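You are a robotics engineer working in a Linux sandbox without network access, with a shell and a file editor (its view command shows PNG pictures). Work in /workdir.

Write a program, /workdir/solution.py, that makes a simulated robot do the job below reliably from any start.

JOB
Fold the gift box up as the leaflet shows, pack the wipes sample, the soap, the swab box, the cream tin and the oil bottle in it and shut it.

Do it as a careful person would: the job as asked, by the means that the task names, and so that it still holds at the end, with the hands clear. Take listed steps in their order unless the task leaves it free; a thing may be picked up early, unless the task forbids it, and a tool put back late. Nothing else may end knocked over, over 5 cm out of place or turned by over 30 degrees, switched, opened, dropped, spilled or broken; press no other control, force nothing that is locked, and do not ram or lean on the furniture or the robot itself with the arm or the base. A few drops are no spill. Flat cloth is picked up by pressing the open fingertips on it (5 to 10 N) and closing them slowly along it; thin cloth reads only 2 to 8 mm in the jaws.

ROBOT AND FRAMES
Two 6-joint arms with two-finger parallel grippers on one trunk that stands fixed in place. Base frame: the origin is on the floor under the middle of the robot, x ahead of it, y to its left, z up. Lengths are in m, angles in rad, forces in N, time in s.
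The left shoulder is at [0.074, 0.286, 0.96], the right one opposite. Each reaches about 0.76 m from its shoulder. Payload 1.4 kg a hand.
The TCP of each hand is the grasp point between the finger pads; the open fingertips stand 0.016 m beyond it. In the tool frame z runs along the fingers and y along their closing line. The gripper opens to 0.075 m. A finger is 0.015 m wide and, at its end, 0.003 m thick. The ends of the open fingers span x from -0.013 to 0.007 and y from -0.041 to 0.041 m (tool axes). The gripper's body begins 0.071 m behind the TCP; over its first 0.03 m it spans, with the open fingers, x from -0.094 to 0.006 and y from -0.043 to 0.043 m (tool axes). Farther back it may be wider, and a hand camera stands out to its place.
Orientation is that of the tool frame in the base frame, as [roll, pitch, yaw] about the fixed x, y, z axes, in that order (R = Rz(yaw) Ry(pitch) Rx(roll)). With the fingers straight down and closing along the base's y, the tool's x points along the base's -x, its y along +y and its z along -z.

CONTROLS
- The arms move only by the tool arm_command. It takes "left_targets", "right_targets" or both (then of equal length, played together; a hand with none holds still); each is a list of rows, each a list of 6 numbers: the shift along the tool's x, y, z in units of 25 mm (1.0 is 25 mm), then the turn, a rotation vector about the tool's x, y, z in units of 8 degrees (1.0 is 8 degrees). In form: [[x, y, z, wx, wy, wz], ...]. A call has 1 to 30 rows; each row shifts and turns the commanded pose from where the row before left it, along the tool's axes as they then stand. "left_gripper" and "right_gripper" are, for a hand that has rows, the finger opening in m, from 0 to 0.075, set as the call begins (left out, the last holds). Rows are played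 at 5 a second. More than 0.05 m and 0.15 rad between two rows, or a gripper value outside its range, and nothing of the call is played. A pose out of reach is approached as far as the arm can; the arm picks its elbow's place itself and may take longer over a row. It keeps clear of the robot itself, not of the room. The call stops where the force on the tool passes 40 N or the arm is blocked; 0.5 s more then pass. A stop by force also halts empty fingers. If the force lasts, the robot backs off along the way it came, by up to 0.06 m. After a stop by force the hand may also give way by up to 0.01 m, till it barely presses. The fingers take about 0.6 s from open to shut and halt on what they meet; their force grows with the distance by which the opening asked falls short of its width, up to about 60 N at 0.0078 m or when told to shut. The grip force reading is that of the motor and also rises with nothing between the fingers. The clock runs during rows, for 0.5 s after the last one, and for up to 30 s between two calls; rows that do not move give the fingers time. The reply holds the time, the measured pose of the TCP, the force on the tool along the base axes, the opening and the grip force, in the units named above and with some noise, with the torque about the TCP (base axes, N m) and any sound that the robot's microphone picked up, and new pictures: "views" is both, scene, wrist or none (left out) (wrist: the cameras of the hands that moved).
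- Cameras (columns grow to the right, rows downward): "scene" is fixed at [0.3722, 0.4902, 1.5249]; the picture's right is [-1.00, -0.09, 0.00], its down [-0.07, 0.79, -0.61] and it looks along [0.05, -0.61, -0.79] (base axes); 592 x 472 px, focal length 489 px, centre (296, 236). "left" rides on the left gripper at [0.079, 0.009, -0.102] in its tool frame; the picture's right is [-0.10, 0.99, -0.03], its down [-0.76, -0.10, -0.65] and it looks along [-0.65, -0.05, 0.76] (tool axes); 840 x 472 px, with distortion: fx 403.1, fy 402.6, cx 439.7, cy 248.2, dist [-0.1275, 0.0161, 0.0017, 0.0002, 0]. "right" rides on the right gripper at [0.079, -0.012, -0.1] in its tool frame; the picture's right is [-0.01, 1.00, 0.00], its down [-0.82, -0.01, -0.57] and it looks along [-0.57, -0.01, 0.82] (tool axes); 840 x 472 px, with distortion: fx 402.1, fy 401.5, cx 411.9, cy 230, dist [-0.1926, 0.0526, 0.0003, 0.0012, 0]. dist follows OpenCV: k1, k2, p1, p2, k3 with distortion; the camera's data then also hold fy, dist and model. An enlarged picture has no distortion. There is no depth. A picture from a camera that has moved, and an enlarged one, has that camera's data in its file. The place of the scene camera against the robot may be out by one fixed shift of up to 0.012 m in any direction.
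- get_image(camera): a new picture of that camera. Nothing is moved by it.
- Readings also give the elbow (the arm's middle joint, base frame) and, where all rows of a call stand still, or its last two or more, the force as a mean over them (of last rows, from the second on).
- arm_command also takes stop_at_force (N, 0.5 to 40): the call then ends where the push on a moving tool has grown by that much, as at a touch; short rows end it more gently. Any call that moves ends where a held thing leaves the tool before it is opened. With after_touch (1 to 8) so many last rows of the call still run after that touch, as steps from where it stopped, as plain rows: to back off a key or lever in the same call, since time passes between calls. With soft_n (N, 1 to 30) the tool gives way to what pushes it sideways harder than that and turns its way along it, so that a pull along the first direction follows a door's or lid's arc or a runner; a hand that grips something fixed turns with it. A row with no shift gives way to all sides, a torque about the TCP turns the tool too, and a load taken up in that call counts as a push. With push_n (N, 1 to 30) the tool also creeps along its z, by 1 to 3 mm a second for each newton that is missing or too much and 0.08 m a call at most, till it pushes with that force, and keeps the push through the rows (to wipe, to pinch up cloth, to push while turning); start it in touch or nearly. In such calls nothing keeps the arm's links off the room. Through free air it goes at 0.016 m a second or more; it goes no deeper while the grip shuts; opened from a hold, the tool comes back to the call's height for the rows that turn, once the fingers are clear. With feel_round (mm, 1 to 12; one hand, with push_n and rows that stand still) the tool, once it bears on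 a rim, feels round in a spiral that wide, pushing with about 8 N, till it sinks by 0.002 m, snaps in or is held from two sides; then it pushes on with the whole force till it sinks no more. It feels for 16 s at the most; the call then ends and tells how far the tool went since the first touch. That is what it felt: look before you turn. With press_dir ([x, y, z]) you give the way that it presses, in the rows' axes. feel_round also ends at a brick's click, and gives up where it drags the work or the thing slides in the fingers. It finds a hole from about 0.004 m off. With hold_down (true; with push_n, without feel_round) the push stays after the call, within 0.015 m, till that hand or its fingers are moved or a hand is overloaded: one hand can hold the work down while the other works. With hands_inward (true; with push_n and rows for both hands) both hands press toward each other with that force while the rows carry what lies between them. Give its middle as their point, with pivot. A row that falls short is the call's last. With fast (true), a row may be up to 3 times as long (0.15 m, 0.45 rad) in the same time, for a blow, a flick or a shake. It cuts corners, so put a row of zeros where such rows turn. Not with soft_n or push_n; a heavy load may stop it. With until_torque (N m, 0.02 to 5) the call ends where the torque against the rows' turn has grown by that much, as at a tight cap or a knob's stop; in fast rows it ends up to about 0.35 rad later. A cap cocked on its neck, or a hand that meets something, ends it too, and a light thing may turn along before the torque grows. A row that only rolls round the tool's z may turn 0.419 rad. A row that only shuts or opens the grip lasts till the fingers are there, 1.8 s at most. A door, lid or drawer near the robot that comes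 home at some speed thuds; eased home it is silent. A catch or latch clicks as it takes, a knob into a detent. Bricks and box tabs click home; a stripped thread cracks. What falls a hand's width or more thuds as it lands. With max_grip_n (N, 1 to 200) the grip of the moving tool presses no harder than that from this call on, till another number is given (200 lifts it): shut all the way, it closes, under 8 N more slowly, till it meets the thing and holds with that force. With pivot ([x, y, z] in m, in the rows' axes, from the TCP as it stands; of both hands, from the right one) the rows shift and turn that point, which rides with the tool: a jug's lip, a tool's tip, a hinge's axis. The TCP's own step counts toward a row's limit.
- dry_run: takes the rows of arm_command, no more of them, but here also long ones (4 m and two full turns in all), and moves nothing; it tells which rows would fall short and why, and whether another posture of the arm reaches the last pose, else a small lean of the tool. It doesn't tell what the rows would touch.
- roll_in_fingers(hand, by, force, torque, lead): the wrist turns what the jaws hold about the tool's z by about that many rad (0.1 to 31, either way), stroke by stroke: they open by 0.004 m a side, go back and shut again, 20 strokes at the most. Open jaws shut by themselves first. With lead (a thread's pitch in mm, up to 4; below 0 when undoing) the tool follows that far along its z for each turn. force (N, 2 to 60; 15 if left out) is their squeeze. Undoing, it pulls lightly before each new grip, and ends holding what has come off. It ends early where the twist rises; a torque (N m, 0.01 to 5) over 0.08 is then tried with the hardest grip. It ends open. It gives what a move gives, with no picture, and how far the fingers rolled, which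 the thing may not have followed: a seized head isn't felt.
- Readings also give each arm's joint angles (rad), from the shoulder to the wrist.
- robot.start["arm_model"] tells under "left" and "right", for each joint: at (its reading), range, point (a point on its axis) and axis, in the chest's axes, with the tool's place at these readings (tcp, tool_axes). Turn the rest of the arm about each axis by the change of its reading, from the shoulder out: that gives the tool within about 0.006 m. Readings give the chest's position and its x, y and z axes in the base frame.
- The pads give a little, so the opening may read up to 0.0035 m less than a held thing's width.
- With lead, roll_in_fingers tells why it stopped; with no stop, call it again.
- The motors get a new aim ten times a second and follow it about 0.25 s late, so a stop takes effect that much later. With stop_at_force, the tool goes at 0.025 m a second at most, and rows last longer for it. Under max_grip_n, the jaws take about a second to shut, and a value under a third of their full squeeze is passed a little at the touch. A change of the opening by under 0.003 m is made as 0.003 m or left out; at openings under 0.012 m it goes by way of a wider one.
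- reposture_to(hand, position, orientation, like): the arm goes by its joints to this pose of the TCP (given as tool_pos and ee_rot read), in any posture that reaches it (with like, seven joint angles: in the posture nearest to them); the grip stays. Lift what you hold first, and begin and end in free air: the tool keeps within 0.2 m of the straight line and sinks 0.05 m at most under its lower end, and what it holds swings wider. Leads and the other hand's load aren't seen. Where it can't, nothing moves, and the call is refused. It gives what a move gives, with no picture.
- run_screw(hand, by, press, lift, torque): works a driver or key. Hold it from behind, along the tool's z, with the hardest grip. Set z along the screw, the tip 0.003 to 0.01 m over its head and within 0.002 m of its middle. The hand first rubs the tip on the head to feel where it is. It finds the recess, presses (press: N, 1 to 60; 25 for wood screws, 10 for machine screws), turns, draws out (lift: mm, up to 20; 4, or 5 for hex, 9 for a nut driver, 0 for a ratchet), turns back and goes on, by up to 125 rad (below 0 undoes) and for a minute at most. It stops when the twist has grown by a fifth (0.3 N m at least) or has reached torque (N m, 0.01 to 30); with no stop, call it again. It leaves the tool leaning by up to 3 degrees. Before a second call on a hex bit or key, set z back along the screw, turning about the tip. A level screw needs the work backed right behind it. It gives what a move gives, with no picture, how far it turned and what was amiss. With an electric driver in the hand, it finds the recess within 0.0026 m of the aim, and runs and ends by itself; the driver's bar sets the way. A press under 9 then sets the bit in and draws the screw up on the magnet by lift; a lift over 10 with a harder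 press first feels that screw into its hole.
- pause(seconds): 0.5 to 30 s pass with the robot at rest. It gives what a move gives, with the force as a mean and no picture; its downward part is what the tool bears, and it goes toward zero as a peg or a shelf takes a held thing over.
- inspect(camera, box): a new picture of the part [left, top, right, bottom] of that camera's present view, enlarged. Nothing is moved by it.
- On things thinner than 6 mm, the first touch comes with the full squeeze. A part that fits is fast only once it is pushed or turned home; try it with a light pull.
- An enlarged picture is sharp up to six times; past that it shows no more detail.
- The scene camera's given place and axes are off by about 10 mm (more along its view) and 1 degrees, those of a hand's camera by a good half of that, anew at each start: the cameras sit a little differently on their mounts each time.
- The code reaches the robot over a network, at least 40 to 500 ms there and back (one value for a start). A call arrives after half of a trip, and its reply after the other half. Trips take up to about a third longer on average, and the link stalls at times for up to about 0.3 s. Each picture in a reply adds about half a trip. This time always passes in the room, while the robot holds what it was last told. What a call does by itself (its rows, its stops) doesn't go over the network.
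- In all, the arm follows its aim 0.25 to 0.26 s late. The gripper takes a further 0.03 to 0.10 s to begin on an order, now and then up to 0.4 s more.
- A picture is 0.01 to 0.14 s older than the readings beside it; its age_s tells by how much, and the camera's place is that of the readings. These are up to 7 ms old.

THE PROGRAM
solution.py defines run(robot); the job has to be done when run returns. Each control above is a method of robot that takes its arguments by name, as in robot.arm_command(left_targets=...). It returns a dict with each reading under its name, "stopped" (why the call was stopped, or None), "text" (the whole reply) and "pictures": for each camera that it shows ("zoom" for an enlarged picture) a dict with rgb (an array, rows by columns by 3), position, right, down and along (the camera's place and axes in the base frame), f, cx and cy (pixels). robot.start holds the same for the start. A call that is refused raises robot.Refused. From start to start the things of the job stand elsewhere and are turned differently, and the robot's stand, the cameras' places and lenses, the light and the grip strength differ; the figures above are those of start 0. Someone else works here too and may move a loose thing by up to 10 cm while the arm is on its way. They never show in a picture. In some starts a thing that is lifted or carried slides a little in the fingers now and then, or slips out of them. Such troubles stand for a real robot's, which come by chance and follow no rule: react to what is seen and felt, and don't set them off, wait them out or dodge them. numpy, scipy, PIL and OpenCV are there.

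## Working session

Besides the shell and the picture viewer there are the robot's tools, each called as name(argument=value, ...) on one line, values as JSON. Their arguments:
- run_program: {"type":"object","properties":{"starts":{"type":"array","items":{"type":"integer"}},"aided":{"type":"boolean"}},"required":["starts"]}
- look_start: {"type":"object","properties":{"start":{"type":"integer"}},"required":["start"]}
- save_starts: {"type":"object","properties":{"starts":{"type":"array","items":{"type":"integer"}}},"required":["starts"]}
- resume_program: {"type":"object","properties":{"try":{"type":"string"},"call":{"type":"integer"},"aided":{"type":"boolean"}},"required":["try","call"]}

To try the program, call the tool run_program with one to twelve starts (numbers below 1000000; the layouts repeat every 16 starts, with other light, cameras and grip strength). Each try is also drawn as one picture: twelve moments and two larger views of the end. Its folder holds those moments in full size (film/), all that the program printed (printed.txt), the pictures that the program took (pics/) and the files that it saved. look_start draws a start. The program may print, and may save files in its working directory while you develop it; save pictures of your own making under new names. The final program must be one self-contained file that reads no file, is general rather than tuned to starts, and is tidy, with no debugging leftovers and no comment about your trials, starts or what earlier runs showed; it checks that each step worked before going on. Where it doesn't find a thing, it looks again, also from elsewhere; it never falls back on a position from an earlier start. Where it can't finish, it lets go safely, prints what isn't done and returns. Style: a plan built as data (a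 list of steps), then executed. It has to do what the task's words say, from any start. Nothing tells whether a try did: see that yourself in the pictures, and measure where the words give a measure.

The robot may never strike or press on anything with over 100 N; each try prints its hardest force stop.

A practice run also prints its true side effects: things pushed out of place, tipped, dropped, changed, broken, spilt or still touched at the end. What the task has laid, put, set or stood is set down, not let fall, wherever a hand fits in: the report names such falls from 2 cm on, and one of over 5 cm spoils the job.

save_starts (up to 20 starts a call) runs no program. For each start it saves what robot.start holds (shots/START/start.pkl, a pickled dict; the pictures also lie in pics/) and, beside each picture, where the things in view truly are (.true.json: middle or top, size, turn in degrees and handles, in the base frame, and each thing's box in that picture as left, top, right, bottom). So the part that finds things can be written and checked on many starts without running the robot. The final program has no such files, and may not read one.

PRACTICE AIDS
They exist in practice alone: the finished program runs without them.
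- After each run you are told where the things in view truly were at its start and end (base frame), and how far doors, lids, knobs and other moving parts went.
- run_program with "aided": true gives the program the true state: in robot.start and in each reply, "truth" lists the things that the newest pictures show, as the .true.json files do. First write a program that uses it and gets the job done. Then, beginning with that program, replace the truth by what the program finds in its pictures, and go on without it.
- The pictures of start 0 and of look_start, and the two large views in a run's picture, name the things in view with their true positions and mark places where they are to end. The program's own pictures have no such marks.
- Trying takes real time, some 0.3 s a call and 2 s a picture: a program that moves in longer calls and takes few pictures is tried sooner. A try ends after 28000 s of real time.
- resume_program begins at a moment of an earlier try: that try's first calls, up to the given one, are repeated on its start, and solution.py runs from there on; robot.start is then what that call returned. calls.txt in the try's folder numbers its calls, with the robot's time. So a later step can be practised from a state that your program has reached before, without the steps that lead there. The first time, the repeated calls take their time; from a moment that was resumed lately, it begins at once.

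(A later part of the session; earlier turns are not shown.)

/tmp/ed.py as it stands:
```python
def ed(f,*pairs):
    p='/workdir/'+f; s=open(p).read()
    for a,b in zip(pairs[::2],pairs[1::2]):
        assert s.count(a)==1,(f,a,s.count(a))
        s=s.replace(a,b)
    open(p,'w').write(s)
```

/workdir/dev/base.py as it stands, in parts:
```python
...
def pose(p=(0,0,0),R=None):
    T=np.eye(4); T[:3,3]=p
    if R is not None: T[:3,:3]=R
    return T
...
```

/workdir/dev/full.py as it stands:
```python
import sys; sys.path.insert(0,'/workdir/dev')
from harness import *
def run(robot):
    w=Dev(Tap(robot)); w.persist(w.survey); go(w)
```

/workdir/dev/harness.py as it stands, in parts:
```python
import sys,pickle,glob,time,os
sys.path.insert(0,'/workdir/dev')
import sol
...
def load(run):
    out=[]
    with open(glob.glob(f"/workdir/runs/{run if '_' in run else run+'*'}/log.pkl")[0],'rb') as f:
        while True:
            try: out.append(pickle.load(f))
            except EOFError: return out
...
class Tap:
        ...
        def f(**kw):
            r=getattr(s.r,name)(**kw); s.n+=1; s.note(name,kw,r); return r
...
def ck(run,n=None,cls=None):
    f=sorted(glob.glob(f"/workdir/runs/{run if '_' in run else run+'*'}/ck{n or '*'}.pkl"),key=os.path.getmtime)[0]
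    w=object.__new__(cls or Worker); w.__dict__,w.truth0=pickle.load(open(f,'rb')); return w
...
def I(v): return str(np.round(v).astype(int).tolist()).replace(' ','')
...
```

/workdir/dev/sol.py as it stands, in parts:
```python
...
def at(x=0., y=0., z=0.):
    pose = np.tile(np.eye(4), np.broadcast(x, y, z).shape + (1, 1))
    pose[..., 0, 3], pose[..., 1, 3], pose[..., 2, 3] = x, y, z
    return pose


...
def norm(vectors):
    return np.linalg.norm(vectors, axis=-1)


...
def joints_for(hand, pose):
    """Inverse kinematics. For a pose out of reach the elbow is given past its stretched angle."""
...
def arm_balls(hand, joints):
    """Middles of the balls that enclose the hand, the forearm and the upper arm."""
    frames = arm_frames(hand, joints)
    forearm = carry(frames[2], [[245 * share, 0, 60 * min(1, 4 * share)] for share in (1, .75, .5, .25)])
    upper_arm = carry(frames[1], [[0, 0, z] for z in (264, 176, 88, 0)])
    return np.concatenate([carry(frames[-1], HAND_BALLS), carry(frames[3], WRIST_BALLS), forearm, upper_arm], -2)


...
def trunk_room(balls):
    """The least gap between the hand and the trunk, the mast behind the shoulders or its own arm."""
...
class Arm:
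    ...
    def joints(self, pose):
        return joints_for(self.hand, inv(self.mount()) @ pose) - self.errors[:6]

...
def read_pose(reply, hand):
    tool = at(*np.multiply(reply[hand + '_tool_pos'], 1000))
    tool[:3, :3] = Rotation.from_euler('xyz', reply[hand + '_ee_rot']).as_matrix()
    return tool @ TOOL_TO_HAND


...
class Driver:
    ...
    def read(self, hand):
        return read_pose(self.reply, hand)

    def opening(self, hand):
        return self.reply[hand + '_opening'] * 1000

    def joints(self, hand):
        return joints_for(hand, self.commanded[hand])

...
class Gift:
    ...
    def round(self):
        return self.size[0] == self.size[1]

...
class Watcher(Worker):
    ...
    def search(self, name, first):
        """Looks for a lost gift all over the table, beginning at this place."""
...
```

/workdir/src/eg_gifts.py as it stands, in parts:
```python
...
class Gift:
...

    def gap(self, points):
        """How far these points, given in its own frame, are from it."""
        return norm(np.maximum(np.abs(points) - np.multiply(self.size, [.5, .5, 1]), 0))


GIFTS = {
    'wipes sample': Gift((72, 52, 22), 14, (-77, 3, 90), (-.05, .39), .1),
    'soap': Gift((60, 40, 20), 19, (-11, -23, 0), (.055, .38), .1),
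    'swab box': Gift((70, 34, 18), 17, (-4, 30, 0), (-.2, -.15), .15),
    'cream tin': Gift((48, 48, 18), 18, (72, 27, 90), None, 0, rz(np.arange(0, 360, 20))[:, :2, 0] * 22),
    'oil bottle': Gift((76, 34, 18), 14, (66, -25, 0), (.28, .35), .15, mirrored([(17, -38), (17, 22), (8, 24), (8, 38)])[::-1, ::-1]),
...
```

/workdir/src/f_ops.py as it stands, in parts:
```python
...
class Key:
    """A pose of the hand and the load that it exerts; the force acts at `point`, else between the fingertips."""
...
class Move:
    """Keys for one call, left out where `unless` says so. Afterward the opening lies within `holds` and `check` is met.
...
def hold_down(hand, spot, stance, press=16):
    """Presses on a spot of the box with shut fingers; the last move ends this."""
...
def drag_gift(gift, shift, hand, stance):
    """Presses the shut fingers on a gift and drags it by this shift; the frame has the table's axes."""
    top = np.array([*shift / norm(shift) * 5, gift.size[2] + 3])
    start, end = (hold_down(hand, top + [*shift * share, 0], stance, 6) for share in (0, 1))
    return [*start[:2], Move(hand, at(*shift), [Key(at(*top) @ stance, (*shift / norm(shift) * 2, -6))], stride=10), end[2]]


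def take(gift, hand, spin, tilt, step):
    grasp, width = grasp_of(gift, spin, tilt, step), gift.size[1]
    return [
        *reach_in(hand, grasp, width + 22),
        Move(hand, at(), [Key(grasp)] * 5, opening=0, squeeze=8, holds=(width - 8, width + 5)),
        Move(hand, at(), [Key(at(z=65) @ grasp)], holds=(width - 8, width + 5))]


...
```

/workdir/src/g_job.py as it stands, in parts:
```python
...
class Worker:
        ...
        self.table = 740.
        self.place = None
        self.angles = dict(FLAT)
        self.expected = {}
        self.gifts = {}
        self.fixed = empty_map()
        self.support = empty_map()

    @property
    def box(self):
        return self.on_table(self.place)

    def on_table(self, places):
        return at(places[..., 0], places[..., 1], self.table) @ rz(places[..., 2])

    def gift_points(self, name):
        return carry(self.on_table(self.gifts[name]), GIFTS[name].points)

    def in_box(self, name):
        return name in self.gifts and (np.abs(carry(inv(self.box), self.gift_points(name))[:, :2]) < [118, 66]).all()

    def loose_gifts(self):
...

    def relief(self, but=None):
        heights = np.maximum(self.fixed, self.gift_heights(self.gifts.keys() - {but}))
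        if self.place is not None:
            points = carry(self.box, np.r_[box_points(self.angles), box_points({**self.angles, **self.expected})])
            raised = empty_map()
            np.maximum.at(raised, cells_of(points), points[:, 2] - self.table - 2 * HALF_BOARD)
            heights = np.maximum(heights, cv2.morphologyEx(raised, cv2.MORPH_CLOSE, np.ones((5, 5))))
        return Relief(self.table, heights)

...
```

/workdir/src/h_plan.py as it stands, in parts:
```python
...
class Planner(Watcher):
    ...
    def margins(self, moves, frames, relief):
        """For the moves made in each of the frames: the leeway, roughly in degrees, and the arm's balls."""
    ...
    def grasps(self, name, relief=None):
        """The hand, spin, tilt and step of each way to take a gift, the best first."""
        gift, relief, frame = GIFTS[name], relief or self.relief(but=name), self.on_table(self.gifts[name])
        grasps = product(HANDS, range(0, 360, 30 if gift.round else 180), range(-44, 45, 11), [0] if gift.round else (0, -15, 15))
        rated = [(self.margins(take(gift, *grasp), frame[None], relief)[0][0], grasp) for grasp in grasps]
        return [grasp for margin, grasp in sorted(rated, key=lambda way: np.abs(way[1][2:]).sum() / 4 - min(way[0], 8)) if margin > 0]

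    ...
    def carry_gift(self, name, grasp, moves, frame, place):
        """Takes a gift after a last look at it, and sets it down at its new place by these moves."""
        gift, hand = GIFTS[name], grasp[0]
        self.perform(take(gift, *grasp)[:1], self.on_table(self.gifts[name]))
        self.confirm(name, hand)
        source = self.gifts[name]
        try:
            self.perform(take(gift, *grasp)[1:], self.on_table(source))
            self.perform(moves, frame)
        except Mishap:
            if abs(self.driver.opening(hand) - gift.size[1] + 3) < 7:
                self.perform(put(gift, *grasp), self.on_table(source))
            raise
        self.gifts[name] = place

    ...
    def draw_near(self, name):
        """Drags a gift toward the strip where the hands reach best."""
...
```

```bash
cd /workdir && grep -n "relief(but" src/*.py && cat > /tmp/e2.py <<'E'
import sys; sys.path.insert(0,'/workdir/dev')
from ed import ed
s=open('/workdir/src/h_plan.py').read().replace('self.relief(but=name)','self.relief(but=[name])'); open('/workdir/src/h_plan.py','w').write(s)
ed('src/g_job.py','def relief(self, but=None):','def relief(self, but=()):','self.gifts.keys() - {but}','self.gifts.keys() - but')
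ed('src/h_plan.py','at(x, y, self.table), self.relief(but=[name])','at(x, y, self.table), self.relief(but=GIFTS)',
'if abs(self.driver.opening(hand) - gift.size[1] + 3) < 7:','if gift.held[0] < self.driver.opening(hand) < gift.held[1]:')
ed('src/eg_gifts.py','''    def gap(self, points):''','''    @property
    def held(self):
        """The openings of a hand that holds it, also when it lay on its side."""
        return self.size[2] - 5, self.size[1] + 4

    def gap(self, points):''')
s=open('/workdir/src/f_ops.py').read().replace('holds=(width - 8, width + 5)','holds=gift.held'); open('/workdir/src/f_ops.py','w').write(s)
ed('src/f_ops.py','''    top = np.array([*shift / norm(shift) * 5, gift.size[2] + 3])
    start, end = (hold_down(hand, top + [*shift * share, 0], stance, 6) for share in (0, 1))
    return [*start[:2], Move(hand, at(*shift), [Key(at(*top) @ stance, (*shift / norm(shift) * 2, -6))], stride=10), end[2]]''',
'''    top = np.array([*shift / norm(shift) * -3, gift.size[2] + 2])
    start, end = (hold_down(hand, top + [*shift * share, 0], stance, 5) for share in (0, 1))
    return [*start[:2], Move(hand, at(*shift), [Key(at(*top) @ stance, (*shift / norm(shift) * 2, -5))], stride=10), end[2]]''')
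E
python3 /tmp/e2.py && dev/build && cat > /tmp/t1.py <<'E'
import sys,re,json; sys.path.insert(0,'/workdir/dev')
from harness import *
w=ck('085_start8',90,Dev)
def perform(m,f):
    k=m[1].keys[-1]; print(m[0].hand,I(k.pose[:3,2]*100),I(w.arms[m[0].hand].joints(f@k.pose)),w.margins(m,f[None],w.relief(but=GIFTS))[0])
w.perform=perform; w.search=lambda *a:print(a)
w.draw_near('wipes sample')
E
python3 /tmp/t1.py; cp dev/full.py solution.py
```

```text
src/h_plan.py:196:        gift, relief, frame = GIFTS[name], relief or self.relief(but=name), self.on_table(self.gifts[name])
src/h_plan.py:222:        gift, relief = GIFTS[name], self.relief(but=name)
src/h_plan.py:268:        shift, frame, relief = np.array([370 - x, 250 * np.sign(y) - y]), at(x, y, self.table), self.relief(but=name)
left [-60,51,62] [-20,71,-26,-3,-16,-78] [15.]
('wipes sample', array([565.4, -84.2]))
```

run_program(starts=[50,53,54,55,56,58,62,67], aided=true)

```text
start 50: the program ran to its end; ended at 2530 s after 914 calls; force stops 0; side effects: none; picture: runs/086_start50/film.png
truly, at the start (base frame, m): gift box middle [0.367, 0.252, 0.748], turned -23.0 degrees; wipes sample middle [0.339, 0.049, 0.757], turned -179.0 degrees; gift box inside top [0.368, 0.254, 0.749], turned -23.0 degrees; soap middle [0.25, -0.024, 0.756], turned 168.0 degrees; swab box middle [0.387, -0.071, 0.755], turned 21.0 degrees; cream tin middle [0.508, -0.006, 0.755], turned 115.0 degrees; oil bottle middle [0.303, -0.094, 0.755], turned 102.0 degrees; gift box front wall middle [0.333, 0.173, 0.748], turned to -0.1 degrees (shut 90.0, open 0.0); gift box wall top middle [0.323, 0.149, 0.748], turned to 0.0 degrees (shut 90.0, open 0.0); gift box inner wall middle [0.313, 0.125, 0.748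], turned to 0.0 degrees (shut 90.0, open 0.0); gift box right front ear middle [0.465, 0.114, 0.748], turned to -0.0 degrees (shut 90.0, open 0.0); gift box back wall middle [0.401, 0.332, 0.748], turned to -0.0 degrees (shut 90.0, open 0.0); gift box left front ear middle [0.2, 0.227, 0.748], turned to -0.0 degrees (shut 90.0, open 0.0); gift box right side middle [0.5, 0.196, 0.748], turned to -0.0 degrees (shut 90.0, open 0.0); gift box left side middle [0.235, 0.309, 0.748], turned to -0.0 degrees (shut 90.0, open 0.0); gift box right back ear middle [0.533, 0.275, 0.748], turned to 0.0 degrees (shut 90.0, open 0.0)
truly, at the end (base frame, m): gift box middle [0.33, 0.071, 0.748], turned -11.0 degrees; gift box inside top [0.33, 0.073, 0.749], turned -11.0 degrees; tub nozzle middle [0.178, 0.666, 0.759], turned -46.0 degrees; tub nozzle middle [0.329, 0.662, 0.759], turned -125.0 degrees; wipes roll middle [0.227, 0.795, 0.788], turned -99.0 degrees; wipes roll middle [0.366, 0.809, 0.788], turned -34.0 degrees; tub nozzle middle [0.467, 0.683, 0.759], turned -143.0 degrees; wipes roll middle [0.442, 0.759, 0.788], turned -71.0 degrees
truly, parts that move: gift box front wall turns from 90 (shut) to 0 (open) degrees: -0.1 at the start, -2.9 to 90.7 on the way, 89.3 at the end; gift box wall top turns from 90 (shut) to 0 (open) degrees: 0 at the start, 0 to 98.7 on the way, 86.4 at the end; gift box inner wall turns from 90 (shut) to 0 (open) degrees: 0 at the start, 0 to 110.9 on the way, 92.7 at the end; gift box right front ear turns from 90 (shut) to 0 (open) degrees: -0 at the start, -0 to 153.5 on the way, 89.6 at the end; gift box back wall turns from 90 (shut) to 0 (open) degrees: -0 at the start, -3.8 to 90.7 on the way, 87.4 at the end; gift box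 left front ear turns from 90 (shut) to 0 (open) degrees: -0 at the start, -1.3 to 151.2 on the way, 89.6 at the end; gift box right side turns from 90 (shut) to 0 (open) degrees: -0 at the start, -0 to 132.4 on the way, 89.7 at the end; gift box left side turns from 90 (shut) to 0 (open) degrees: -0 at the start, -0.1 to 132.5 on the way, 89.8 at the end

start 53: the program ran to its end; ended at 2216 s after 889 calls; force stops 0; side effects: none; picture: runs/086_start53/film.png
truly, at the start (base frame, m): gift box middle [0.394, 0.336, 0.741], turned -9.0 degrees; wipes sample middle [0.413, -0.049, 0.75], turned -55.0 degrees; gift box inside top [0.394, 0.337, 0.742], turned -9.0 degrees; soap middle [0.509, -0.054, 0.749], turned -83.0 degrees; swab box middle [0.396, 0.087, 0.748], turned 14.0 degrees; cream tin middle [0.468, -0.131, 0.748], turned 13.0 degrees; oil bottle middle [0.253, -0.049, 0.748], turned 116.0 degrees; gift box wall top middle [0.376, 0.225, 0.741], turned to 0.0 degrees (shut 90.0, open 0.0); gift box inner wall middle [0.372, 0.2, 0.741], turned to 0.0 degrees (shut 90.0, open 0.0); gift box front wall middle [0.38, 0.25, 0.741], turned to -0.1 degrees (shut 90.0, open 0.0); gift box left front ear middle [0.237, 0.27, 0.741], turned to -0.0 degrees (shut 90.0, open 0.0); gift box left side middle [0.251, 0.358, 0.741], turned to -0.0 degrees (shut 90.0, open 0.0); gift box right front ear middle [0.522, 0.225, 0.741], turned to -0.0 degrees (shut 90.0, open 0.0); gift box back wall middle [0.407, 0.421, 0.741], turned to -0.0 degrees (shut 90.0, open 0.0); gift box left back ear middle [0.265, 0.443, 0.741], turned to 0.0 degrees (shut 90.0, open 0.0); gift box right side middle [0.536, 0.313, 0.741], turned to -0.0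 degrees (shut 90.0, open 0.0)
truly, at the end (base frame, m): gift box middle [0.34, 0.151, 0.741], turned -172.0 degrees; gift box inside top [0.341, 0.15, 0.742], turned -172.0 degrees; tub nozzle middle [0.28, 0.604, 0.752], turned -126.0 degrees; tub nozzle middle [0.425, 0.661, 0.752], turned -33.0 degrees; gift box wall top middle [0.331, 0.212, 0.786], turned to 87.0 degrees (shut 90.0, open 0.0); gift box front wall middle [0.331, 0.215, 0.763], turned to 89.3 degrees (shut 90.0, open 0.0); gift box inner wall middle [0.332, 0.208, 0.764], turned to 92.0 degrees (shut 90.0, open 0.0); gift box lid flap middle [0.333, 0.203, 0.761], turned to 83.8 degrees (shut 90.0, open 0.0); gift box right side middle [0.22, 0.133, 0.763], turned to 89.8 degrees (shut 90.0, open 0.0); gift box right lid wing middle [0.227, 0.129, 0.766], turned to 95.2 degrees (shut 90.0, open 0.0); tub nozzle middle [0.534, 0.647, 0.752], turned -128.0 degrees; gift box lid middle [0.341, 0.144, 0.782], turned to 95.8 degrees (shut 90.0, open 0.0)
truly, parts that move: gift box wall top turns from 90 (shut) to 0 (open) degrees: 0 at the start, 0 to 96.5 on the way, 87 at the end; gift box inner wall turns from 90 (shut) to 0 (open) degrees: 0 at the start, 0 to 110.9 on the way, 92 at the end; gift box front wall turns from 90 (shut) to 0 (open) degrees: -0.1 at the start, -3.4 to 90 on the way, 89.3 at the end; gift box left front ear turns from 90 (shut) to 0 (open) degrees: -0 at the start, -1.4 to 151.5 on the way, 89.6 at the end; gift box left side turns from 90 (shut) to 0 (open) degrees: -0 at the start, -0.1 to 132.5 on the way, 89.8 at the end; gift box right front ear turns from 90 (shut) to 0 (open) degrees: -0 at the start, -0 to 157 on the way, 89.6 at the end; gift box back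 wall turns from 90 (shut) to 0 (open) degrees: -0 at the start, -3.8 to 90.7 on the way, 87.4 at the end; gift box left back ear turns from 90 (shut) to 0 (open) degrees: 0 at the start, 0 to 156.4 on the way, 89.4 at the end

start 54: the program ran to its end; ended at 2206 s after 905 calls; force stops 0; side effects: none; picture: runs/086_start54/film.png
truly, at the start (base frame, m): gift box middle [0.375, 0.277, 0.742], turned -118.0 degrees; wipes sample middle [0.588, -0.012, 0.752], turned -67.0 degrees; gift box inside top [0.376, 0.276, 0.744], turned -118.0 degrees; soap middle [0.496, -0.166, 0.751], turned 112.0 degrees; swab box middle [0.416, -0.08, 0.75], turned 53.0 degrees; cream tin middle [0.345, -0.12, 0.75], turned 113.0 degrees; oil bottle middle [0.597, -0.119, 0.75], turned 11.0 degrees; gift box back wall middle [0.451, 0.236, 0.742], turned to -0.0 degrees (shut 90.0, open 0.0); gift box right side middle [0.307, 0.149, 0.742], turned to -0.0 degrees (shut 90.0, open 0.0); gift box right back ear middle [0.383, 0.109, 0.742], turned to 0.0 degrees (shut 90.0, open 0.0); gift box front wall middle [0.298, 0.318, 0.742], turned to -0.1 degrees (shut 90.0, open 0.0); gift box right front ear middle [0.228, 0.191, 0.742], turned to -0.0 degrees (shut 90.0, open 0.0); gift box wall top middle [0.275, 0.33, 0.742], turned to 0.0 degrees (shut 90.0, open 0.0); gift box lid middle [0.523, 0.198, 0.742], turned to 0.1 degrees (shut 90.0, open 0.0); gift box right lid wing middle [0.463, 0.079, 0.742], turned to 0.0 degrees (shut 90.0, open 0.0); gift box inner wall middle [0.253, 0.341, 0.742], turned to 0.0 degrees (shut 90.0, open 0.0)
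truly, at the end (base frame, m): gift box middle [0.425, 0.062, 0.742], turned 146.0 degrees; tub nozzle middle [0.282, 0.515, 0.754], turned -109.0 degrees; wipes roll middle [0.282, 0.69, 0.782], turned -66.0 degrees; wipes roll middle [0.375, 0.691, 0.782], turned -88.0 degrees; tub nozzle middle [0.418, 0.509, 0.754], turned -125.0 degrees; wipes roll middle [0.458, 0.663, 0.782], turned -145.0 degrees; tub nozzle middle [0.483, 0.543, 0.754], turned -136.0 degrees
truly, parts that move: gift box back wall turns from 90 (shut) to 0 (open) degrees: -0 at the start, -3.6 to 90.7 on the way, 87.4 at the end; gift box right side turns from 90 (shut) to 0 (open) degrees: -0 at the start, -0 to 132.2 on the way, 89.9 at the end; gift box right back ear turns from 90 (shut) to 0 (open) degrees: 0 at the start, 0 to 155.4 on the way, 89.4 at the end; gift box front wall turns from 90 (shut) to 0 (open) degrees: -0.1 at the start, -0.1 to 90.1 on the way, 89.3 at the end; gift box right front ear turns from 90 (shut) to 0 (open) degrees: -0 at the start, -0.7 to 154.9 on the way, 89.6 at the end; gift box wall top turns from 90 (shut) to 0 (open) degrees: 0 at the start, 0 to 97 on the way, 87.8 at the end; gift box lid turns from 90 (shut) to 0 (open) degrees: 0.1 at the start, -0.6 to 95.8 on the way, 95.8 at the end; gift box right lid wing turns from 90 (shut) to 0 (open) degrees: 0 at the start, 0 to 163.9 on the way, 97 at the end

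start 55: the program ran to its end; ended at 2369 s after 1030 calls; force stops 0; side effects: none; picture: runs/086_start55/film.png
truly, at the start (base frame, m): gift box middle [0.452, 0.218, 0.733], turned -97.0 degrees; wipes sample middle [0.459, -0.239, 0.742], turned -92.0 degrees; gift box inside top [0.454, 0.218, 0.734], turned -97.0 degrees; soap middle [0.592, -0.1, 0.741], turned -77.0 degrees; swab box middle [0.286, -0.206, 0.74], turned 82.0 degrees; cream tin middle [0.323, -0.095, 0.74], turned 174.0 degrees; oil bottle middle [0.348, -0.021, 0.74], turned 66.0 degrees; gift box front wall middle [0.366, 0.228, 0.733], turned to -0.1 degrees (shut 90.0, open 0.0); gift box wall top middle [0.34, 0.231, 0.733], turned to 0.0 degrees (shut 90.0, open 0.0); gift box inner wall middle [0.315, 0.234, 0.733], turned to 0.0 degrees (shut 90.0, open 0.0); gift box right front ear middle [0.347, 0.085, 0.733], turned to -0.0 degrees (shut 90.0, open 0.0); gift box right side middle [0.435, 0.075, 0.733], turned to -0.0 degrees (shut 90.0, open 0.0); gift box back wall middle [0.538, 0.208, 0.733], turned to -0.0 degrees (shut 90.0, open 0.0); gift box right back ear middle [0.521, 0.065, 0.733], turned to 0.0 degrees (shut 90.0, open 0.0); gift box left front ear middle [0.38, 0.371, 0.733], turned to -0.0 degrees (shut 90.0, open 0.0); gift box left side middle [0.469, 0.361, 0.733], turned to -0.0 degrees (shut 90.0, open 0.0)
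truly, at the end (base frame, m): gift box middle [0.35, 0.081, 0.733], turned -150.0 degrees; gift box wall top middle [0.319, 0.134, 0.778], turned to 88.0 degrees (shut 90.0, open 0.0)
truly, parts that move: gift box front wall turns from 90 (shut) to 0 (open) degrees: -0.1 at the start, -0.1 to 91.2 on the way, 89.3 at the end; gift box wall top turns from 90 (shut) to 0 (open) degrees: 0 at the start, 0 to 98 on the way, 88 at the end; gift box inner wall turns from 90 (shut) to 0 (open) degrees: 0 at the start, 0 to 109.1 on the way, 91.1 at the end; gift box right front ear turns from 90 (shut) to 0 (open) degrees: -0 at the start, -2.2 to 153.1 on the way, 89.6 at the end; gift box right side turns from 90 (shut) to 0 (open) degrees: -0 at the start, -0.1 to 131.9 on the way, 89.5 at the end; gift box back wall turns from 90 (shut) to 0 (open) degrees: -0 at the start, -4.9 to 90.7 on the way, 87.4 at the end; gift box right back ear turns from 90 (shut) to 0 (open) degrees: 0 at the start, 0 to 159.2 on the way, 89.4 at the end; gift box left front ear turns from 90 (shut) to 0 (open) degrees: -0 at the start, -0.5 to 152.2 on the way, 89.6 at the end

start 56: the program ran to its end; ended at 2572 s after 971 calls; force stops 0; side effects: none; picture: runs/086_start56/film.png
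truly, at the start (base frame, m): gift box middle [0.485, 0.191, 0.74], turned 108.0 degrees; wipes sample middle [0.638, -0.014, 0.749], turned 174.0 degrees; gift box inside top [0.484, 0.19, 0.741], turned 108.0 degrees; soap middle [0.504, -0.229, 0.748], turned 45.0 degrees; swab box middle [0.553, -0.115, 0.747], turned 104.0 degrees; cream tin middle [0.461, -0.123, 0.747], turned -162.0 degrees; oil bottle middle [0.354, -0.14, 0.747], turned 111.0 degrees; gift box lid flap middle [0.252, 0.116, 0.74], turned to -0.0 degrees (shut 90.0, open 0.0); gift box lid middle [0.325, 0.139, 0.74], turned to 0.1 degrees (shut 90.0, open 0.0); gift box left lid wing middle [0.363, 0.011, 0.74], turned to 0.0 degrees (shut 90.0, open 0.0); gift box left back ear middle [0.447, 0.027, 0.74], turned to 0.0 degrees (shut 90.0, open 0.0); gift box back wall middle [0.403, 0.164, 0.74], turned to -0.0 degrees (shut 90.0, open 0.0); gift box right lid wing middle [0.282, 0.266, 0.74], turned to 0.0 degrees (shut 90.0, open 0.0); gift box right back ear middle [0.359, 0.301, 0.74], turned to 0.0 degrees (shut 90.0, open 0.0); gift box left side middle [0.529, 0.053, 0.74], turned to -0.0 degrees (shut 90.0, open 0.0); gift box right side middle [0.441, 0.328, 0.74], turned to -0.0 degrees (shut 90.0, open 0.0)
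truly, at the end (base frame, m): tub nozzle middle [0.541, 0.492, 0.751], turned -32.0 degrees
truly, parts that move: gift box lid flap turns from 90 (shut) to 0 (open) degrees: -0 at the start, -0 to 120.5 on the way, 84 at the end; gift box lid turns from 90 (shut) to 0 (open) degrees: 0.1 at the start, -0.8 to 95.6 on the way, 95.6 at the end; gift box left lid wing turns from 90 (shut) to 0 (open) degrees: 0 at the start, 0 to 156.8 on the way, 91.9 at the end; gift box left back ear turns from 90 (shut) to 0 (open) degrees: 0 at the start, -0.8 to 154.8 on the way, 89.5 at the end; gift box back wall turns from 90 (shut) to 0 (open) degrees: -0 at the start, -0.5 to 90.6 on the way, 87.4 at the end; gift box right lid wing turns from 90 (shut) to 0 (open) degrees: 0 at the start, 0 to 161.3 on the way, 96.6 at the end; gift box right back ear turns from 90 (shut) to 0 (open) degrees: 0 at the start, -0.9 to 154.5 on the way, 89.4 at the end; gift box left side turns from 90 (shut) to 0 (open) degrees: -0 at the start, -0 to 132 on the way, 89.8 at the end

start 58: the program ran to its end; ended at 2017 s after 848 calls; force stops 0; side effects: none; picture: runs/086_start58/film.png
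truly, at the start (base frame, m): gift box middle [0.395, 0.064, 0.738], turned -47.0 degrees; wipes sample middle [0.275, -0.168, 0.747], turned 165.0 degrees; gift box inside top [0.396, 0.066, 0.739], turned -47.0 degrees; soap middle [0.34, -0.23, 0.746], turned -90.0 degrees; swab box middle [0.426, -0.256, 0.745], turned -140.0 degrees; cream tin middle [0.249, -0.23, 0.745], turned -76.0 degrees; oil bottle middle [0.51, -0.246, 0.745], turned -93.0 degrees; gift box wall top middle [0.313, -0.012, 0.738], turned to 0.0 degrees (shut 90.0, open 0.0); gift box front wall middle [0.332, 0.005, 0.738], turned to -0.1 degrees (shut 90.0, open 0.0); gift box left front ear middle [0.232, 0.109, 0.738], turned to -0.0 degrees (shut 90.0, open 0.0); gift box inner wall middle [0.294, -0.03, 0.738], turned to 0.0 degrees (shut 90.0, open 0.0); gift box left side middle [0.297, 0.17, 0.738], turned to -0.0 degrees (shut 90.0, open 0.0); gift box left back ear middle [0.36, 0.229, 0.738], turned to 0.0 degrees (shut 90.0, open 0.0); gift box back wall middle [0.459, 0.124, 0.738], turned to -0.0 degrees (shut 90.0, open 0.0); gift box right front ear middle [0.428, -0.102, 0.738], turned to -0.0 degrees (shut 90.0, open 0.0); gift box right side middle [0.493, -0.041, 0.738], turned to -0.0 degrees (shut 90.0, open 0.0)
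truly, at the end (base frame, m): tub nozzle middle [0.394, 0.427, 0.749], turned -157.0 degrees; tub nozzle middle [0.49, 0.411, 0.749], turned -93.0 degrees
truly, parts that move: gift box wall top turns from 90 (shut) to 0 (open) degrees: 0 at the start, 0 to 98.3 on the way, 87.9 at the end; gift box front wall turns from 90 (shut) to 0 (open) degrees: -0.1 at the start, -4 to 91 on the way, 89.3 at the end; gift box left front ear turns from 90 (shut) to 0 (open) degrees: -0 at the start, -0.5 to 150.2 on the way, 89.6 at the end; gift box inner wall turns from 90 (shut) to 0 (open) degrees: 0 at the start, 0 to 111 on the way, 91.2 at the end; gift box left side turns from 90 (shut) to 0 (open) degrees: -0 at the start, -0.1 to 131.7 on the way, 89.8 at the end; gift box left back ear turns from 90 (shut) to 0 (open) degrees: 0 at the start, 0 to 158.5 on the way, 89.5 at the end; gift box back wall turns from 90 (shut) to 0 (open) degrees: -0 at the start, -3.7 to 90.7 on the way, 87.4 at the end; gift box right front ear turns from 90 (shut) to 0 (open) degrees: -0 at the start, -0 to 153.9 on the way, 89.6 at the end

start 62: the program ran to its end; ended at 2235 s after 952 calls; force stops 0; side effects: none; picture: runs/086_start62/film.png
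truly, at the start (base frame, m): gift box middle [0.397, 0.2, 0.752], turned 14.0 degrees; wipes sample middle [0.423, -0.127, 0.761], turned -44.0 degrees; gift box inside top [0.397, 0.202, 0.753], turned 14.0 degrees; soap middle [0.52, -0.026, 0.76], turned -124.0 degrees; swab box middle [0.303, -0.174, 0.759], turned 9.0 degrees; cream tin middle [0.265, -0.075, 0.759], turned -137.0 degrees; oil bottle middle [0.384, -0.035, 0.759], turned -158.0 degrees; gift box left side middle [0.258, 0.164, 0.752], turned to -0.0 degrees (shut 90.0, open 0.0); gift box front wall middle [0.419, 0.116, 0.752], turned to -0.1 degrees (shut 90.0, open 0.0); gift box back wall middle [0.376, 0.284, 0.752], turned to -0.0 degrees (shut 90.0, open 0.0); gift box wall top middle [0.425, 0.091, 0.752], turned to 0.0 degrees (shut 90.0, open 0.0); gift box left front ear middle [0.28, 0.078, 0.752], turned to -0.0 degrees (shut 90.0, open 0.0); gift box left back ear middle [0.237, 0.248, 0.752], turned to 0.0 degrees (shut 90.0, open 0.0); gift box inner wall middle [0.432, 0.067, 0.752], turned to 0.0 degrees (shut 90.0, open 0.0); gift box lid middle [0.355, 0.363, 0.752], turned to 0.1 degrees (shut 90.0, open 0.0); gift box left lid wing middle [0.225, 0.332, 0.752], turned to 0.0 degrees (shut 90.0, open 0.0)
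truly, at the end (base frame, m): gift box middle [0.323, 0.073, 0.751], turned -4.0 degrees; gift box inside top [0.323, 0.075, 0.753], turned -4.0 degrees; tub nozzle middle [0.291, 0.521, 0.763], turned -67.0 degrees; wipes roll middle [0.285, 0.689, 0.791], turned -141.0 degrees; wipes roll middle [0.355, 0.626, 0.791], turned -48.0 degrees; tub nozzle middle [0.397, 0.543, 0.763], turned -110.0 degrees; tub nozzle middle [0.488, 0.542, 0.763], turned -32.0 degrees; wipes roll middle [0.535, 0.653, 0.791], turned -102.0 degrees
truly, parts that move: gift box left side turns from 90 (shut) to 0 (open) degrees: -0 at the start, -0.1 to 132.6 on the way, 89.8 at the end; gift box front wall turns from 90 (shut) to 0 (open) degrees: -0.1 at the start, -4 to 91.3 on the way, 89.3 at the end; gift box back wall turns from 90 (shut) to 0 (open) degrees: -0 at the start, -0.4 to 90.7 on the way, 87.4 at the end; gift box wall top turns from 90 (shut) to 0 (open) degrees: 0 at the start, 0 to 98.5 on the way, 87.4 at the end; gift box left front ear turns from 90 (shut) to 0 (open) degrees: -0 at the start, -0 to 153.7 on the way, 89.6 at the end; gift box left back ear turns from 90 (shut) to 0 (open) degrees: 0 at the start, -0.5 to 156.5 on the way, 89.5 at the end; gift box inner wall turns from 90 (shut) to 0 (open) degrees: 0 at the start, 0 to 110.5 on the way, 91.7 at the end; gift box lid turns from 90 (shut) to 0 (open) degrees: 0.1 at the start, -0.6 to 95.8 on the way, 95.7 at the end

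start 67: the program ran to its end; ended at 1966 s after 850 calls; force stops 0; side effects: none; picture: runs/086_start67/film.png
truly, at the start (base frame, m): gift box middle [0.291, 0.141, 0.746], turned -73.0 degrees; wipes sample middle [0.474, -0.17, 0.755], turned 150.0 degrees; gift box inside top [0.293, 0.142, 0.747], turned -73.0 degrees; soap middle [0.458, -0.061, 0.754], turned -16.0 degrees; swab box middle [0.32, -0.143, 0.753], turned 86.0 degrees; cream tin middle [0.258, -0.06, 0.755], turned 62.0 degrees; oil bottle middle [0.362, -0.076, 0.753], turned -20.0 degrees; gift box back wall middle [0.374, 0.166, 0.746], turned to -0.0 degrees (shut 90.0, open 0.0); gift box front wall middle [0.208, 0.116, 0.746], turned to -0.0 degrees (shut 90.0, open 0.0); gift box right side middle [0.333, 0.003, 0.746], turned to -0.0 degrees (shut 90.0, open 0.0); gift box wall top middle [0.183, 0.109, 0.746], turned to -0.0 degrees (shut 90.0, open 0.0); gift box right back ear middle [0.415, 0.028, 0.746], turned to 0.0 degrees (shut 90.0, open 0.0); gift box inner wall middle [0.159, 0.101, 0.746], turned to -0.0 degrees (shut 90.0, open 0.0); gift box right front ear middle [0.247, -0.023, 0.746], turned to -0.0 degrees (shut 90.0, open 0.0); gift box lid middle [0.452, 0.19, 0.746], turned to -0.0 degrees (shut 90.0, open 0.0); gift box left side middle [0.25, 0.279, 0.746], turned to 0.0 degrees (shut 90.0, open 0.0)
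truly, at the end (base frame, m): gift box inside top [0.338, -0.003, 0.747], turned -17.0 degrees
truly, parts that move: gift box back wall turns from 90 (shut) to 0 (open) degrees: -0 at the start, -3.7 to 90.7 on the way, 87.4 at the end; gift box front wall turns from 90 (shut) to 0 (open) degrees: -0 at the start, -0 to 91.3 on the way, 89.3 at the end; gift box right side turns from 90 (shut) to 0 (open) degrees: -0 at the start, -0.1 to 132.1 on the way, 90.1 at the end; gift box wall top turns from 90 (shut) to 0 (open) degrees: -0 at the start, -0 to 98.4 on the way, 88.4 at the end; gift box right back ear turns from 90 (shut) to 0 (open) degrees: 0 at the start, 0 to 157.2 on the way, 89.4 at the end; gift box inner wall turns from 90 (shut) to 0 (open) degrees: -0 at the start, -0 to 109.7 on the way, 90.7 at the end; gift box right front ear turns from 90 (shut) to 0 (open) degrees: -0 at the start, -1.5 to 154 on the way, 89.6 at the end; gift box lid turns from 90 (shut) to 0 (open) degrees: -0 at the start, -0.5 to 95.7 on the way, 95.7 at the end
```

```bash
cd /workdir; grep "^T\|FAILED\|^S end" runs/086*/out.txt | cut -c6-190; python3 dev/snaps2.py 086
```

```text
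086_start50/out.txt:S end [] clock 2529.9 real 2544 cpu 239 MB 301
086_start53/out.txt:S end [] clock 2215.9 real 2332 cpu 231 MB 304
086_start54/out.txt:T   trouble: the wipes sample is not where it was
086_start54/out.txt:S 699-719 wipes sample pack [499,176,123]  FAILED
086_start54/out.txt:S end [] clock 2205.9 real 2432 cpu 287 MB 322
086_start55/out.txt:T   trouble: a move ended early (stopped in row 10 (left hand): the held thing left the tool; the commanded pose is now the measured one)
086_start55/out.txt:S 105-123 ls lever [436,226,-96] lbe=11 FAILED
086_start55/out.txt:T   trouble: a move ended early (stopped in row 7 (left hand): the held thing left the tool; the commanded pose is now the measured one)
086_start55/out.txt:S 123-141 ls lever [435,233,-95] lbe=14 FAILED
086_start55/out.txt:T   trouble: a move ended early (stopped in row 9 (left hand): the held thing left the tool; the commanded pose is now the measured one)
086_start55/out.txt:S 141-157 ls lever [435,237,-95]  FAILED
086_start55/out.txt:T   trouble: the fingers do not hold what they should
086_start55/out.txt:S 157-170 ls lever [436,238,-95]  FAILED
086_start55/out.txt:T   trouble: a move ended early (stopped in row 4 (left hand): the held thing left the tool; the commanded pose is now the measured one)
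086_start55/out.txt:S 170-188 ls lever [438,255,-93]  FAILED
086_start55/out.txt:T   trouble: the fingers do not hold what they should
086_start55/out.txt:S 188-203 ls lever [438,257,-93]  FAILED
086_start55/out.txt:T   trouble: the fingers do not hold what they should
086_start55/out.txt:S 203-216 ls lever [437,255,-93]  FAILED
086_start55/out.txt:T   trouble: a move ended early (stopped in row 6 (left hand): the held thing left the tool; the commanded pose is now the measured one)
086_start55/out.txt:S 216-234 ls lever [440,265,-92]  FAILED
086_start55/out.txt:S end [] clock 2369.1 real 2506 cpu 272 MB 303
086_start56/out.txt:T   trouble: the fingers do not hold what they should
086_start56/out.txt:S 744-757 wipes sample pack [365,20,-27]  FAILED
086_start56/out.txt:T   trouble: the wipes sample is not where it was
086_start56/out.txt:S 757-790 wipes sample pack [370,140,-8]  FAILED
086_start56/out.txt:S end [] clock 2572.2 real 2591 cpu 267 MB 308
086_start58/out.txt:T   trouble: a pose is out of reach
086_start58/out.txt:S 90-106 rs bend [328,80,-49]  FAILED
086_start58/out.txt:T   trouble: a move ended early (stopped in row 28 (left hand): the held thing left the tool; the commanded pose is now the measured one)
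086_start58/out.txt:S end [] clock 2016.9 real 2175 cpu 237 MB 301
086_start62/out.txt:T   trouble: a pose is out of reach
086_start62/out.txt:S 90-104 rs bend [338,182,21]  FAILED
086_start62/out.txt:S end [] clock 2234.5 real 2399 cpu 249 MB 300
086_start67/out.txt:S end [] clock 1965.7 real 2152 cpu 232 MB 298
86_53  | 13N 0.0 i11 | 14N -0.8 i13 | 15N 0.0 i14 | 16N 0.9 i16 | 17N 3.6 i22 | 12N 6.9 i31 | 8N 28.2 i61 
86_54  | 13N 0.0 i11 | 16N 0.1 i13 | 15N 0.5 i14 | 15N 1.5 i15 | 16N 2.9 i17 | 16N 6.4 i23 | 12N 8.3 i32 | 11N 30.4 i62 
86_55  | 14N 0.0 i10 | 18N -1.0 i12 | 17N -0.5 i13 | 18N 0.3 i15 | 20N 1.8 i18 | 20N 4.3 i24 | 14N 6.6 i33 | 4N 24.0 i50 
86_56  | 14N 0.0 i11 | 15N -0.7 i12 | 15N -0.6 i13 | 16N 0.1 i14 | 18N 1.0 i16 | 18N 3.2 i21 | 13N 5.9 i30 | 7N 28.6 i61 
86_58  | 14N 0.0 i11 | 15N -1.8 i13 | 16N -1.5 i14 | 18N -0.8 i16 | 19N 0.7 i19 | 19N 4.4 i29 | 8N 18.6 i42 
86_67  | 13N 0.0 i11 | 15N -1.0 i14 | 15N -0.6 i15 | 17N 0.0 i16 | 18N 1.5 i20 | 18N 4.7 i27 | 10N 19.5 i42 
```

```bash
cd /workdir && sed -n 1,75p runs/086_start55/out.txt | cut -c1-130 | grep -v "^T"
```

```text
S survey [443,221,-96] 732.4 20 5
ck 91  t 148.9
  way left [-148,84,1] z [0,1,10] y [-10,0,0] q [0,63,-28,56,2,100]
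  hover [1.  1.2 0. ]
  96 1 l d[5,-7,-8] 2deg F[-2,-2,-22] o68.0 g0
  97 2 l d[5,-2,-9] 1deg F[-1,-5,-22] o61.0 g14
  98 3 l d[6,-6,-13] 1deg F[-2,-7,-19] o48.5 g14 lbe=38 [448,218,733,-97,0]
  99 4 l d[2,-2,-5] 1deg F[0,1,1] o75.0 g0 lbe=14 [444,219,733,-96,0]
  look 105 2 0.87  err [0,0,0] 
S 91-105 ls bend [435,222,-96] lbe=14
  way left [-145,87,5] z [0,-2,10] y [0,-10,-2] q [5,56,-16,35,-1,15]
  hover [3.4 0.1 0.1]
  111 1 l d[0,-1,2] 0deg F[-1,1,0] o56.0 g0
  112 2 l d[0,0,2] 0deg F[0,0,0] o38.5 g22
  115 3 l d[-17,-3,-13] 42deg F[0,1,0] o0.0 g18 lbe=12 [443,223,733,-97,0]
  look 123 2 0.92  err [2,0,0] 
S 105-123 ls lever [436,226,-96] lbe=11 FAILED
  way left [-145,87,5] z [0,-2,10] y [0,-10,-2] q [6,56,-17,36,-1,16]
  hover [1.4 0.7 0.1]
  129 1 l d[0,-1,4] 0deg F[0,2,-1] o56.5 g0
  130 2 l d[0,1,1] 0deg F[0,0,0] o38.5 g21
  133 3 l d[-19,-3,-18] 50deg F[1,0,0] o0.0 g16 [444,233,733,-96,0]
  look 141 2 0.88  err [0,-3,0] 
S 123-141 ls lever [435,233,-95] lbe=14 FAILED
  way left [-145,87,5] z [0,-2,10] y [0,-10,-2] q [7,56,-16,35,-1,16]
  hover [1.7 2.  0.1]
  145 1 l d[-1,-1,2] 0deg F[0,-1,-1] o56.0 g0
  146 2 l d[1,0,1] 0deg F[0,0,0] o38.5 g21
  149 3 l d[-17,-4,-13] 43deg F[0,-1,0] o0.0 g43 lbe=11 [443,235,733,-96,0]
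  look 157 2 0.89  err [1,-1,0] 
S 141-157 ls lever [435,237,-95]  FAILED
  way left [-145,87,5] z [0,-2,10] y [0,-10,-2] q [7,56,-16,35,-1,16]
  hover [1.9 1.8 0.2]
  161 1 l d[1,-1,3] 0deg F[0,1,0] o55.8 g0
  162 2 l d[-1,1,2] 0deg F[0,0,0] o20.3 g0
  look 170 2 0.91  err [2,-1,0] 
S 157-170 ls lever [436,238,-95]  FAILED
  way left [-145,87,5] z [0,-2,10] y [0,-10,-2] q [7,56,-17,36,-1,16]
  hover [1.  1.  0.4]
  176 1 l d[1,1,3] 0deg F[-1,-1,0] o56.0 g0
  177 2 l d[1,1,0] 0deg F[0,0,0] o38.5 g20
  180 3 l d[-18,-3,-22] 56deg F[0,-1,0] o0.0 g13 [446,254,733,-94,0]
  look 188 2 0.89  err [1,-2,0] 
S 170-188 ls lever [438,255,-93]  FAILED
  way left [-145,87,5] z [0,-2,10] y [0,-10,-2] q [10,56,-17,36,-1,17]
  hover [1.6 1.9 0.3]
  194 1 l d[-1,-1,3] 0deg F[0,1,1] o56.0 g0
  195 2 l d[1,1,3] 0deg F[0,-1,0] o24.3 g0
  look 203 2 0.88  err [1,0,0] 
S 188-203 ls lever [438,257,-93]  FAILED
  way left [-145,87,5] z [0,-2,10] y [0,-10,-2] q [10,56,-17,36,-1,17]
  hover [2.3 2.1 0.2]
  207 1 l d[-1,0,1] 0deg F[0,1,0] o56.0 g0
  208 2 l d[-1,1,2] 0deg F[0,0,0] o9.0 g0 lbe=9
  look 216 2 0.91  err [0,-1,0] 
S 203-216 ls lever [437,255,-93]  FAILED
  way left [-145,87,5] z [0,-2,10] y [0,-10,-2] q [10,56,-17,36,-1,17]
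  hover [2.6 0.9 0.1]
  222 1 l d[-1,0,3] 0deg F[0,0,1] o56.0 g0 lbe=11
  223 2 l d[-1,0,2] 0deg F[0,-1,0] o38.5 g20 [446,252,733,-93,0]
  226 3 l d[-17,-3,-20] 53deg F[0,1,-1] o0.0 g13 ls=1 [447,264,733,-92,0]
  look 234 2 0.88  err [2,-2,0] 
S 216-234 ls lever [440,265,-92]  FAILED
  way left [-145,87,5] z [0,-2,10] y [0,-10,-2] q [11,57,-18,36,-1,17]
  hover [0.9 2.7 0.3]
  240 1 l d[0,-1,3] 1deg F[-1,1,0] o56.0 g0
  241 2 l d[1,0,0] 0deg F[0,0,0] o38.5 g22
```

```bash
cd /workdir && dev/step '086_start56' 'wipes.*FAILED' 22 2 | cut -c1-130; dev/step '086_start58' 'rs bend.*FAILED' 16 1 | cut -c1-130;  dev/step '086_start62' 'rs bend.*FAILED' 12 1 | cut -c1-130; grep -B8 -A3 "row 28" runs/086_start58/out.txt | cut -c1-130
```

```text
086_start56
 way right [-36,-8,50] z [-7,-1,7] y [-7,1,-7] q [31,57,-19,12,-19,39]
 gift wipes sample [643,-16,-9] true [646,-15,174] 0 [0.738, 0.76]
 way right [0,0,14] z [-7,-1,7] y [-7,1,-7] q [29,70,-35,16,-17,38]
 748 0 r d[-1,3,8] 0deg F[1,2,-1] o75.0 g0
 749 1 r d[3,5,11] 2deg F[0,0,-1] o0.0 g44 [354,22,740,-27,0]
T trouble: the fingers do not hold what they should
 look 757 2 0.82 err [3,-2,0]
S 744-757 wipes sample pack [365,20,-27] FAILED
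086_start56
M slide right [365,20,-27] -> [365,140,-7] 3s
 way right [-120,0,28] z [0,-3,9] y [0,-9,-3] q [62,36,15,21,1,1]
 hover [-3.4 3.2 -0.2]
 761 1 r d[0,-1,1] 0deg F[0,1,-1] o30.2 g0
 762 2 r d[1,0,1] 0deg F[0,0,0] o10.2 g0
 763 3 r d[3,3,1] 1deg F[0,0,-1] o2.4 g25 [360,140,740,-8,1]
 764 4 r d[0,2,-2] 1deg F[0,-1,0] o30.4 g0 bw=46
 look 770 2 0.82 err [2,2,1]
 way right [-36,-8,50] z [-7,-1,7] y [-7,1,-7] q [30,57,-19,12,-18,39]
 gift wipes sample [657,18,-12] true [655,16,169] 0 [0.738, 0.76]
T trouble: the wipes sample is not where it was
 look 790 2 0.89 err [2,1,1]
S 757-790 wipes sample pack [370,140,-8] FAILED
086_start58
ck 90 t 151.1
M slide right [399,75,-46] -> [299,95,-46] 10s
 way right [0,-30,3] z [0,0,10] y [10,0,0] q [52,61,-26,59,0,-84]
 hover [-0.4 1.4 -0.2]
 96 1 r d[-1,1,4] 0deg F[-1,3,0] o75.0 g0
 98 2 r d[12,-2,0] 1deg F[0,-2,0] o75.0 g0 [323,71,738,-50,0]
T trouble: a pose is out of reach
 look 106 2 0.89 err [1,0,0]
S 90-106 rs bend [328,80,-49] FAILED
086_start62
ck 90 t 153.2
M slide left [406,200,14] -> [306,160,14] 13s
 way left [0,150,3] z [0,0,10] y [0,-10,0] q [17,28,33,31,-1,-87]
 hover [-2.6 4.7 0.1]
 94 1 l d[2,1,2] 0deg F[-1,0,1] o75.1 g0
 96 2 l d[13,9,0] 0deg F[0,-1,-2] o75.1 g0 [333,183,752,21,0]
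T trouble: a pose is out of reach
 look 104 2 0.92 err [-4,-1,0]
S 90-104 rs bend [338,182,21] FAILED
  133 4 l d[-1,-4,-3] 1deg F[2,1,0] o75.0 g0 rfe=14
  look 139 2 0.87  err [1,-1,0] 
S 106-139 rs bend [296,95,-49] rfe=14
  way left [145,-93,6] z [0,4,9] y [0,-9,4] q [-43,58,-13,46,-24,-84]
  hover [0. 0. 0.]
  145 1 l d[1,1,4] 0deg F[0,0,0] o56.0 g0
  146 2 l d[0,0,1] 0deg F[0,0,0] o38.9 g21
  149 3 l d[1,0,2] 1deg F[0,0,-1] o0.0 g8 rs=25 [294,84,738,-50,0]
T   trouble: a move ended early (stopped in row 28 (left hand): the held thing left the tool; the commanded pose is now the measur
  look 157 2 0.77  err [0,-1,0] 
S 139-157 rs lever [298,92,-49] rs=26
  way right [147,0,7] z [3,0,10] y [0,-10,0] q [33,63,-29,62,15,-10]
```

```bash
cd /workdir && cat > /tmp/t2.py <<'E'
import sys,re,json; sys.path.insert(0,'/workdir/dev')
from harness import *
for d in sorted(glob.glob('/workdir/runs/08[2-6]_*')):
    run=os.path.basename(d)
    if 'out of reach' not in open(d+'/out.txt').read(): continue
    L=load(run)
    for i,e in enumerate(L):
        r=e['r']
        for k in r:
            if 'out of reach' in k:
                h='left' if 'left_targets' in e['kw'] else 'right'
                print(run,e['n'],k,str(r[k])[:230],len(e['kw'][h+'_targets']),I(read_pose(r,h)[:3,3]),I(joints_for(h,read_pose(r,h))),r[h+'_ft_force'],'room',trunk_room(arm_balls(h,joints_for(h,read_pose(r,h)))).round())
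E
python3 /tmp/t2.py; cat > /tmp/t3.py <<'E'
import sys,re,json; sys.path.insert(0,'/workdir/dev')
from harness import *
for d in sorted(glob.glob('/workdir/runs/08[2-46]_*')):
    t=open(d+'/out.txt').read(); table=float(t.split('\n')[0].split()[3]) if t.startswith('S survey') else None
    z=[int(m) for m in re.findall(r'\[\d+,-?\d+,(7\d\d),-?\d+,0\]',t)]; true=np.median(z[:6])-1.5
    out=[]
    for blk in re.split(r'\n(?=  way)',t):
        m=re.search(r'\nS \S+ [lr]s lever.*',blk)
        if m:
            k=eval(re.search(r'way \w+ (\S+)',blk)[1]); ds=re.findall(r' [12] [lr] d(\S+)',blk)
            out.append(f"{k[1]}:{k[2]}+{'/'.join(str(eval(x)[2]) for x in ds)}{'F' if 'FAILED' in m[0] or 'trouble' in blk else ''}")
    print(os.path.basename(d)[1:].replace('start',''),f'{table-true:+.1f}',*out)
E
python3 /tmp/t3.py
```

```text
082_start46 96 left hand out of reach, approached as far as the arm can row 16 (row 16: the arm would meet the robot's body; short by 0.006 m and 0.0 rad) 18 [270,316,751] [18,13,57,22,-1,-86] [4.3, 3.0, 9.9] room 29.0
082_start47 616 right hand out of reach, approached as far as the arm can row 9 (row 9: the arm would meet the other arm; short by 0.013 m and 0.0 rad) 9 [372,42,826] [54,55,-34,65,-12,-18] [-0.9, -0.9, -0.1] room 142.0
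084_start42 97 right hand out of reach, approached as far as the arm can row 17 (row 17: the arm would meet the robot's body; short by 0.007 m and 0.0 rad) 18 [289,49,746] [63,52,-8,51,0,-73] [2.0, -1.4, 6.9] room 25.0
084_start43 123 left hand out of reach, approached as far as the arm can row 9 (row 9: the arm would meet the robot's body; short by 0.005 m and 0.0 rad) 10 [275,289,750] [9,12,60,19,-1,-94] [3.7, -0.9, 8.9] room 32.0
086_start58 97 right hand out of reach, approached as far as the arm can row 17 (row 17: the arm would meet the robot's body; short by 0.009 m and 0.0 rad) 18 [289,51,744] [63,52,-9,51,0,-73] [1.9, -3.1, 6.8] room 25.0
086_start58 151 left hand out of reach, approached as far as the arm can row 4 (row 4: the arm would meet the robot's body; short by 0.005 m and 0.0 rad) 8 [293,-57,802] [-37,45,54,-72,-36,-85] [-0.3, 0.1, 0.7] room 9.0
086_start62 95 left hand out of reach, approached as far as the arm can row 16 (row 16: the arm would meet the robot's body; short by 0.004 m and 0.0 rad) 18 [268,317,752] [18,13,57,23,-1,-86] [2.6, 3.3, 11.0] room 27.0
82_33 -1.5 87:3+4/1 87:6+0/0
82_35 -3.0 87:3+4/1 87:5+1/0
82_36 -0.3 87:5+1/0 -93:3+3/0
82_38 +2.4 87:3+3/0 87:3+3/0
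82_45 +3.0 -93:3+2/0 -93:3+3/1
82_46 -0.7 -93:3+5/2 -93:3+4/2
82_47 -3.2 87:5+3/2 87:6+2/1
82_73 +nan
numpy/_core/fromnumeric.py:3860: RuntimeWarning: Mean of empty slice.
  return _methods._mean(a, axis=axis, dtype=dtype,
numpy/_core/_methods.py:144: RuntimeWarning: invalid value encountered in scalar divide
  ret = ret.dtype.type(ret / rcount)
Traceback (most recent call last):
  File "/tmp/t3.py", line 12, in <module>
    print(os.path.basename(d)[1:].replace('start',''),f'{table-true:+.1f}',*out)
                                                         ~~~~~^~~~~
TypeError: unsupported operand type(s) for -: 'NoneType' and 'float'
```

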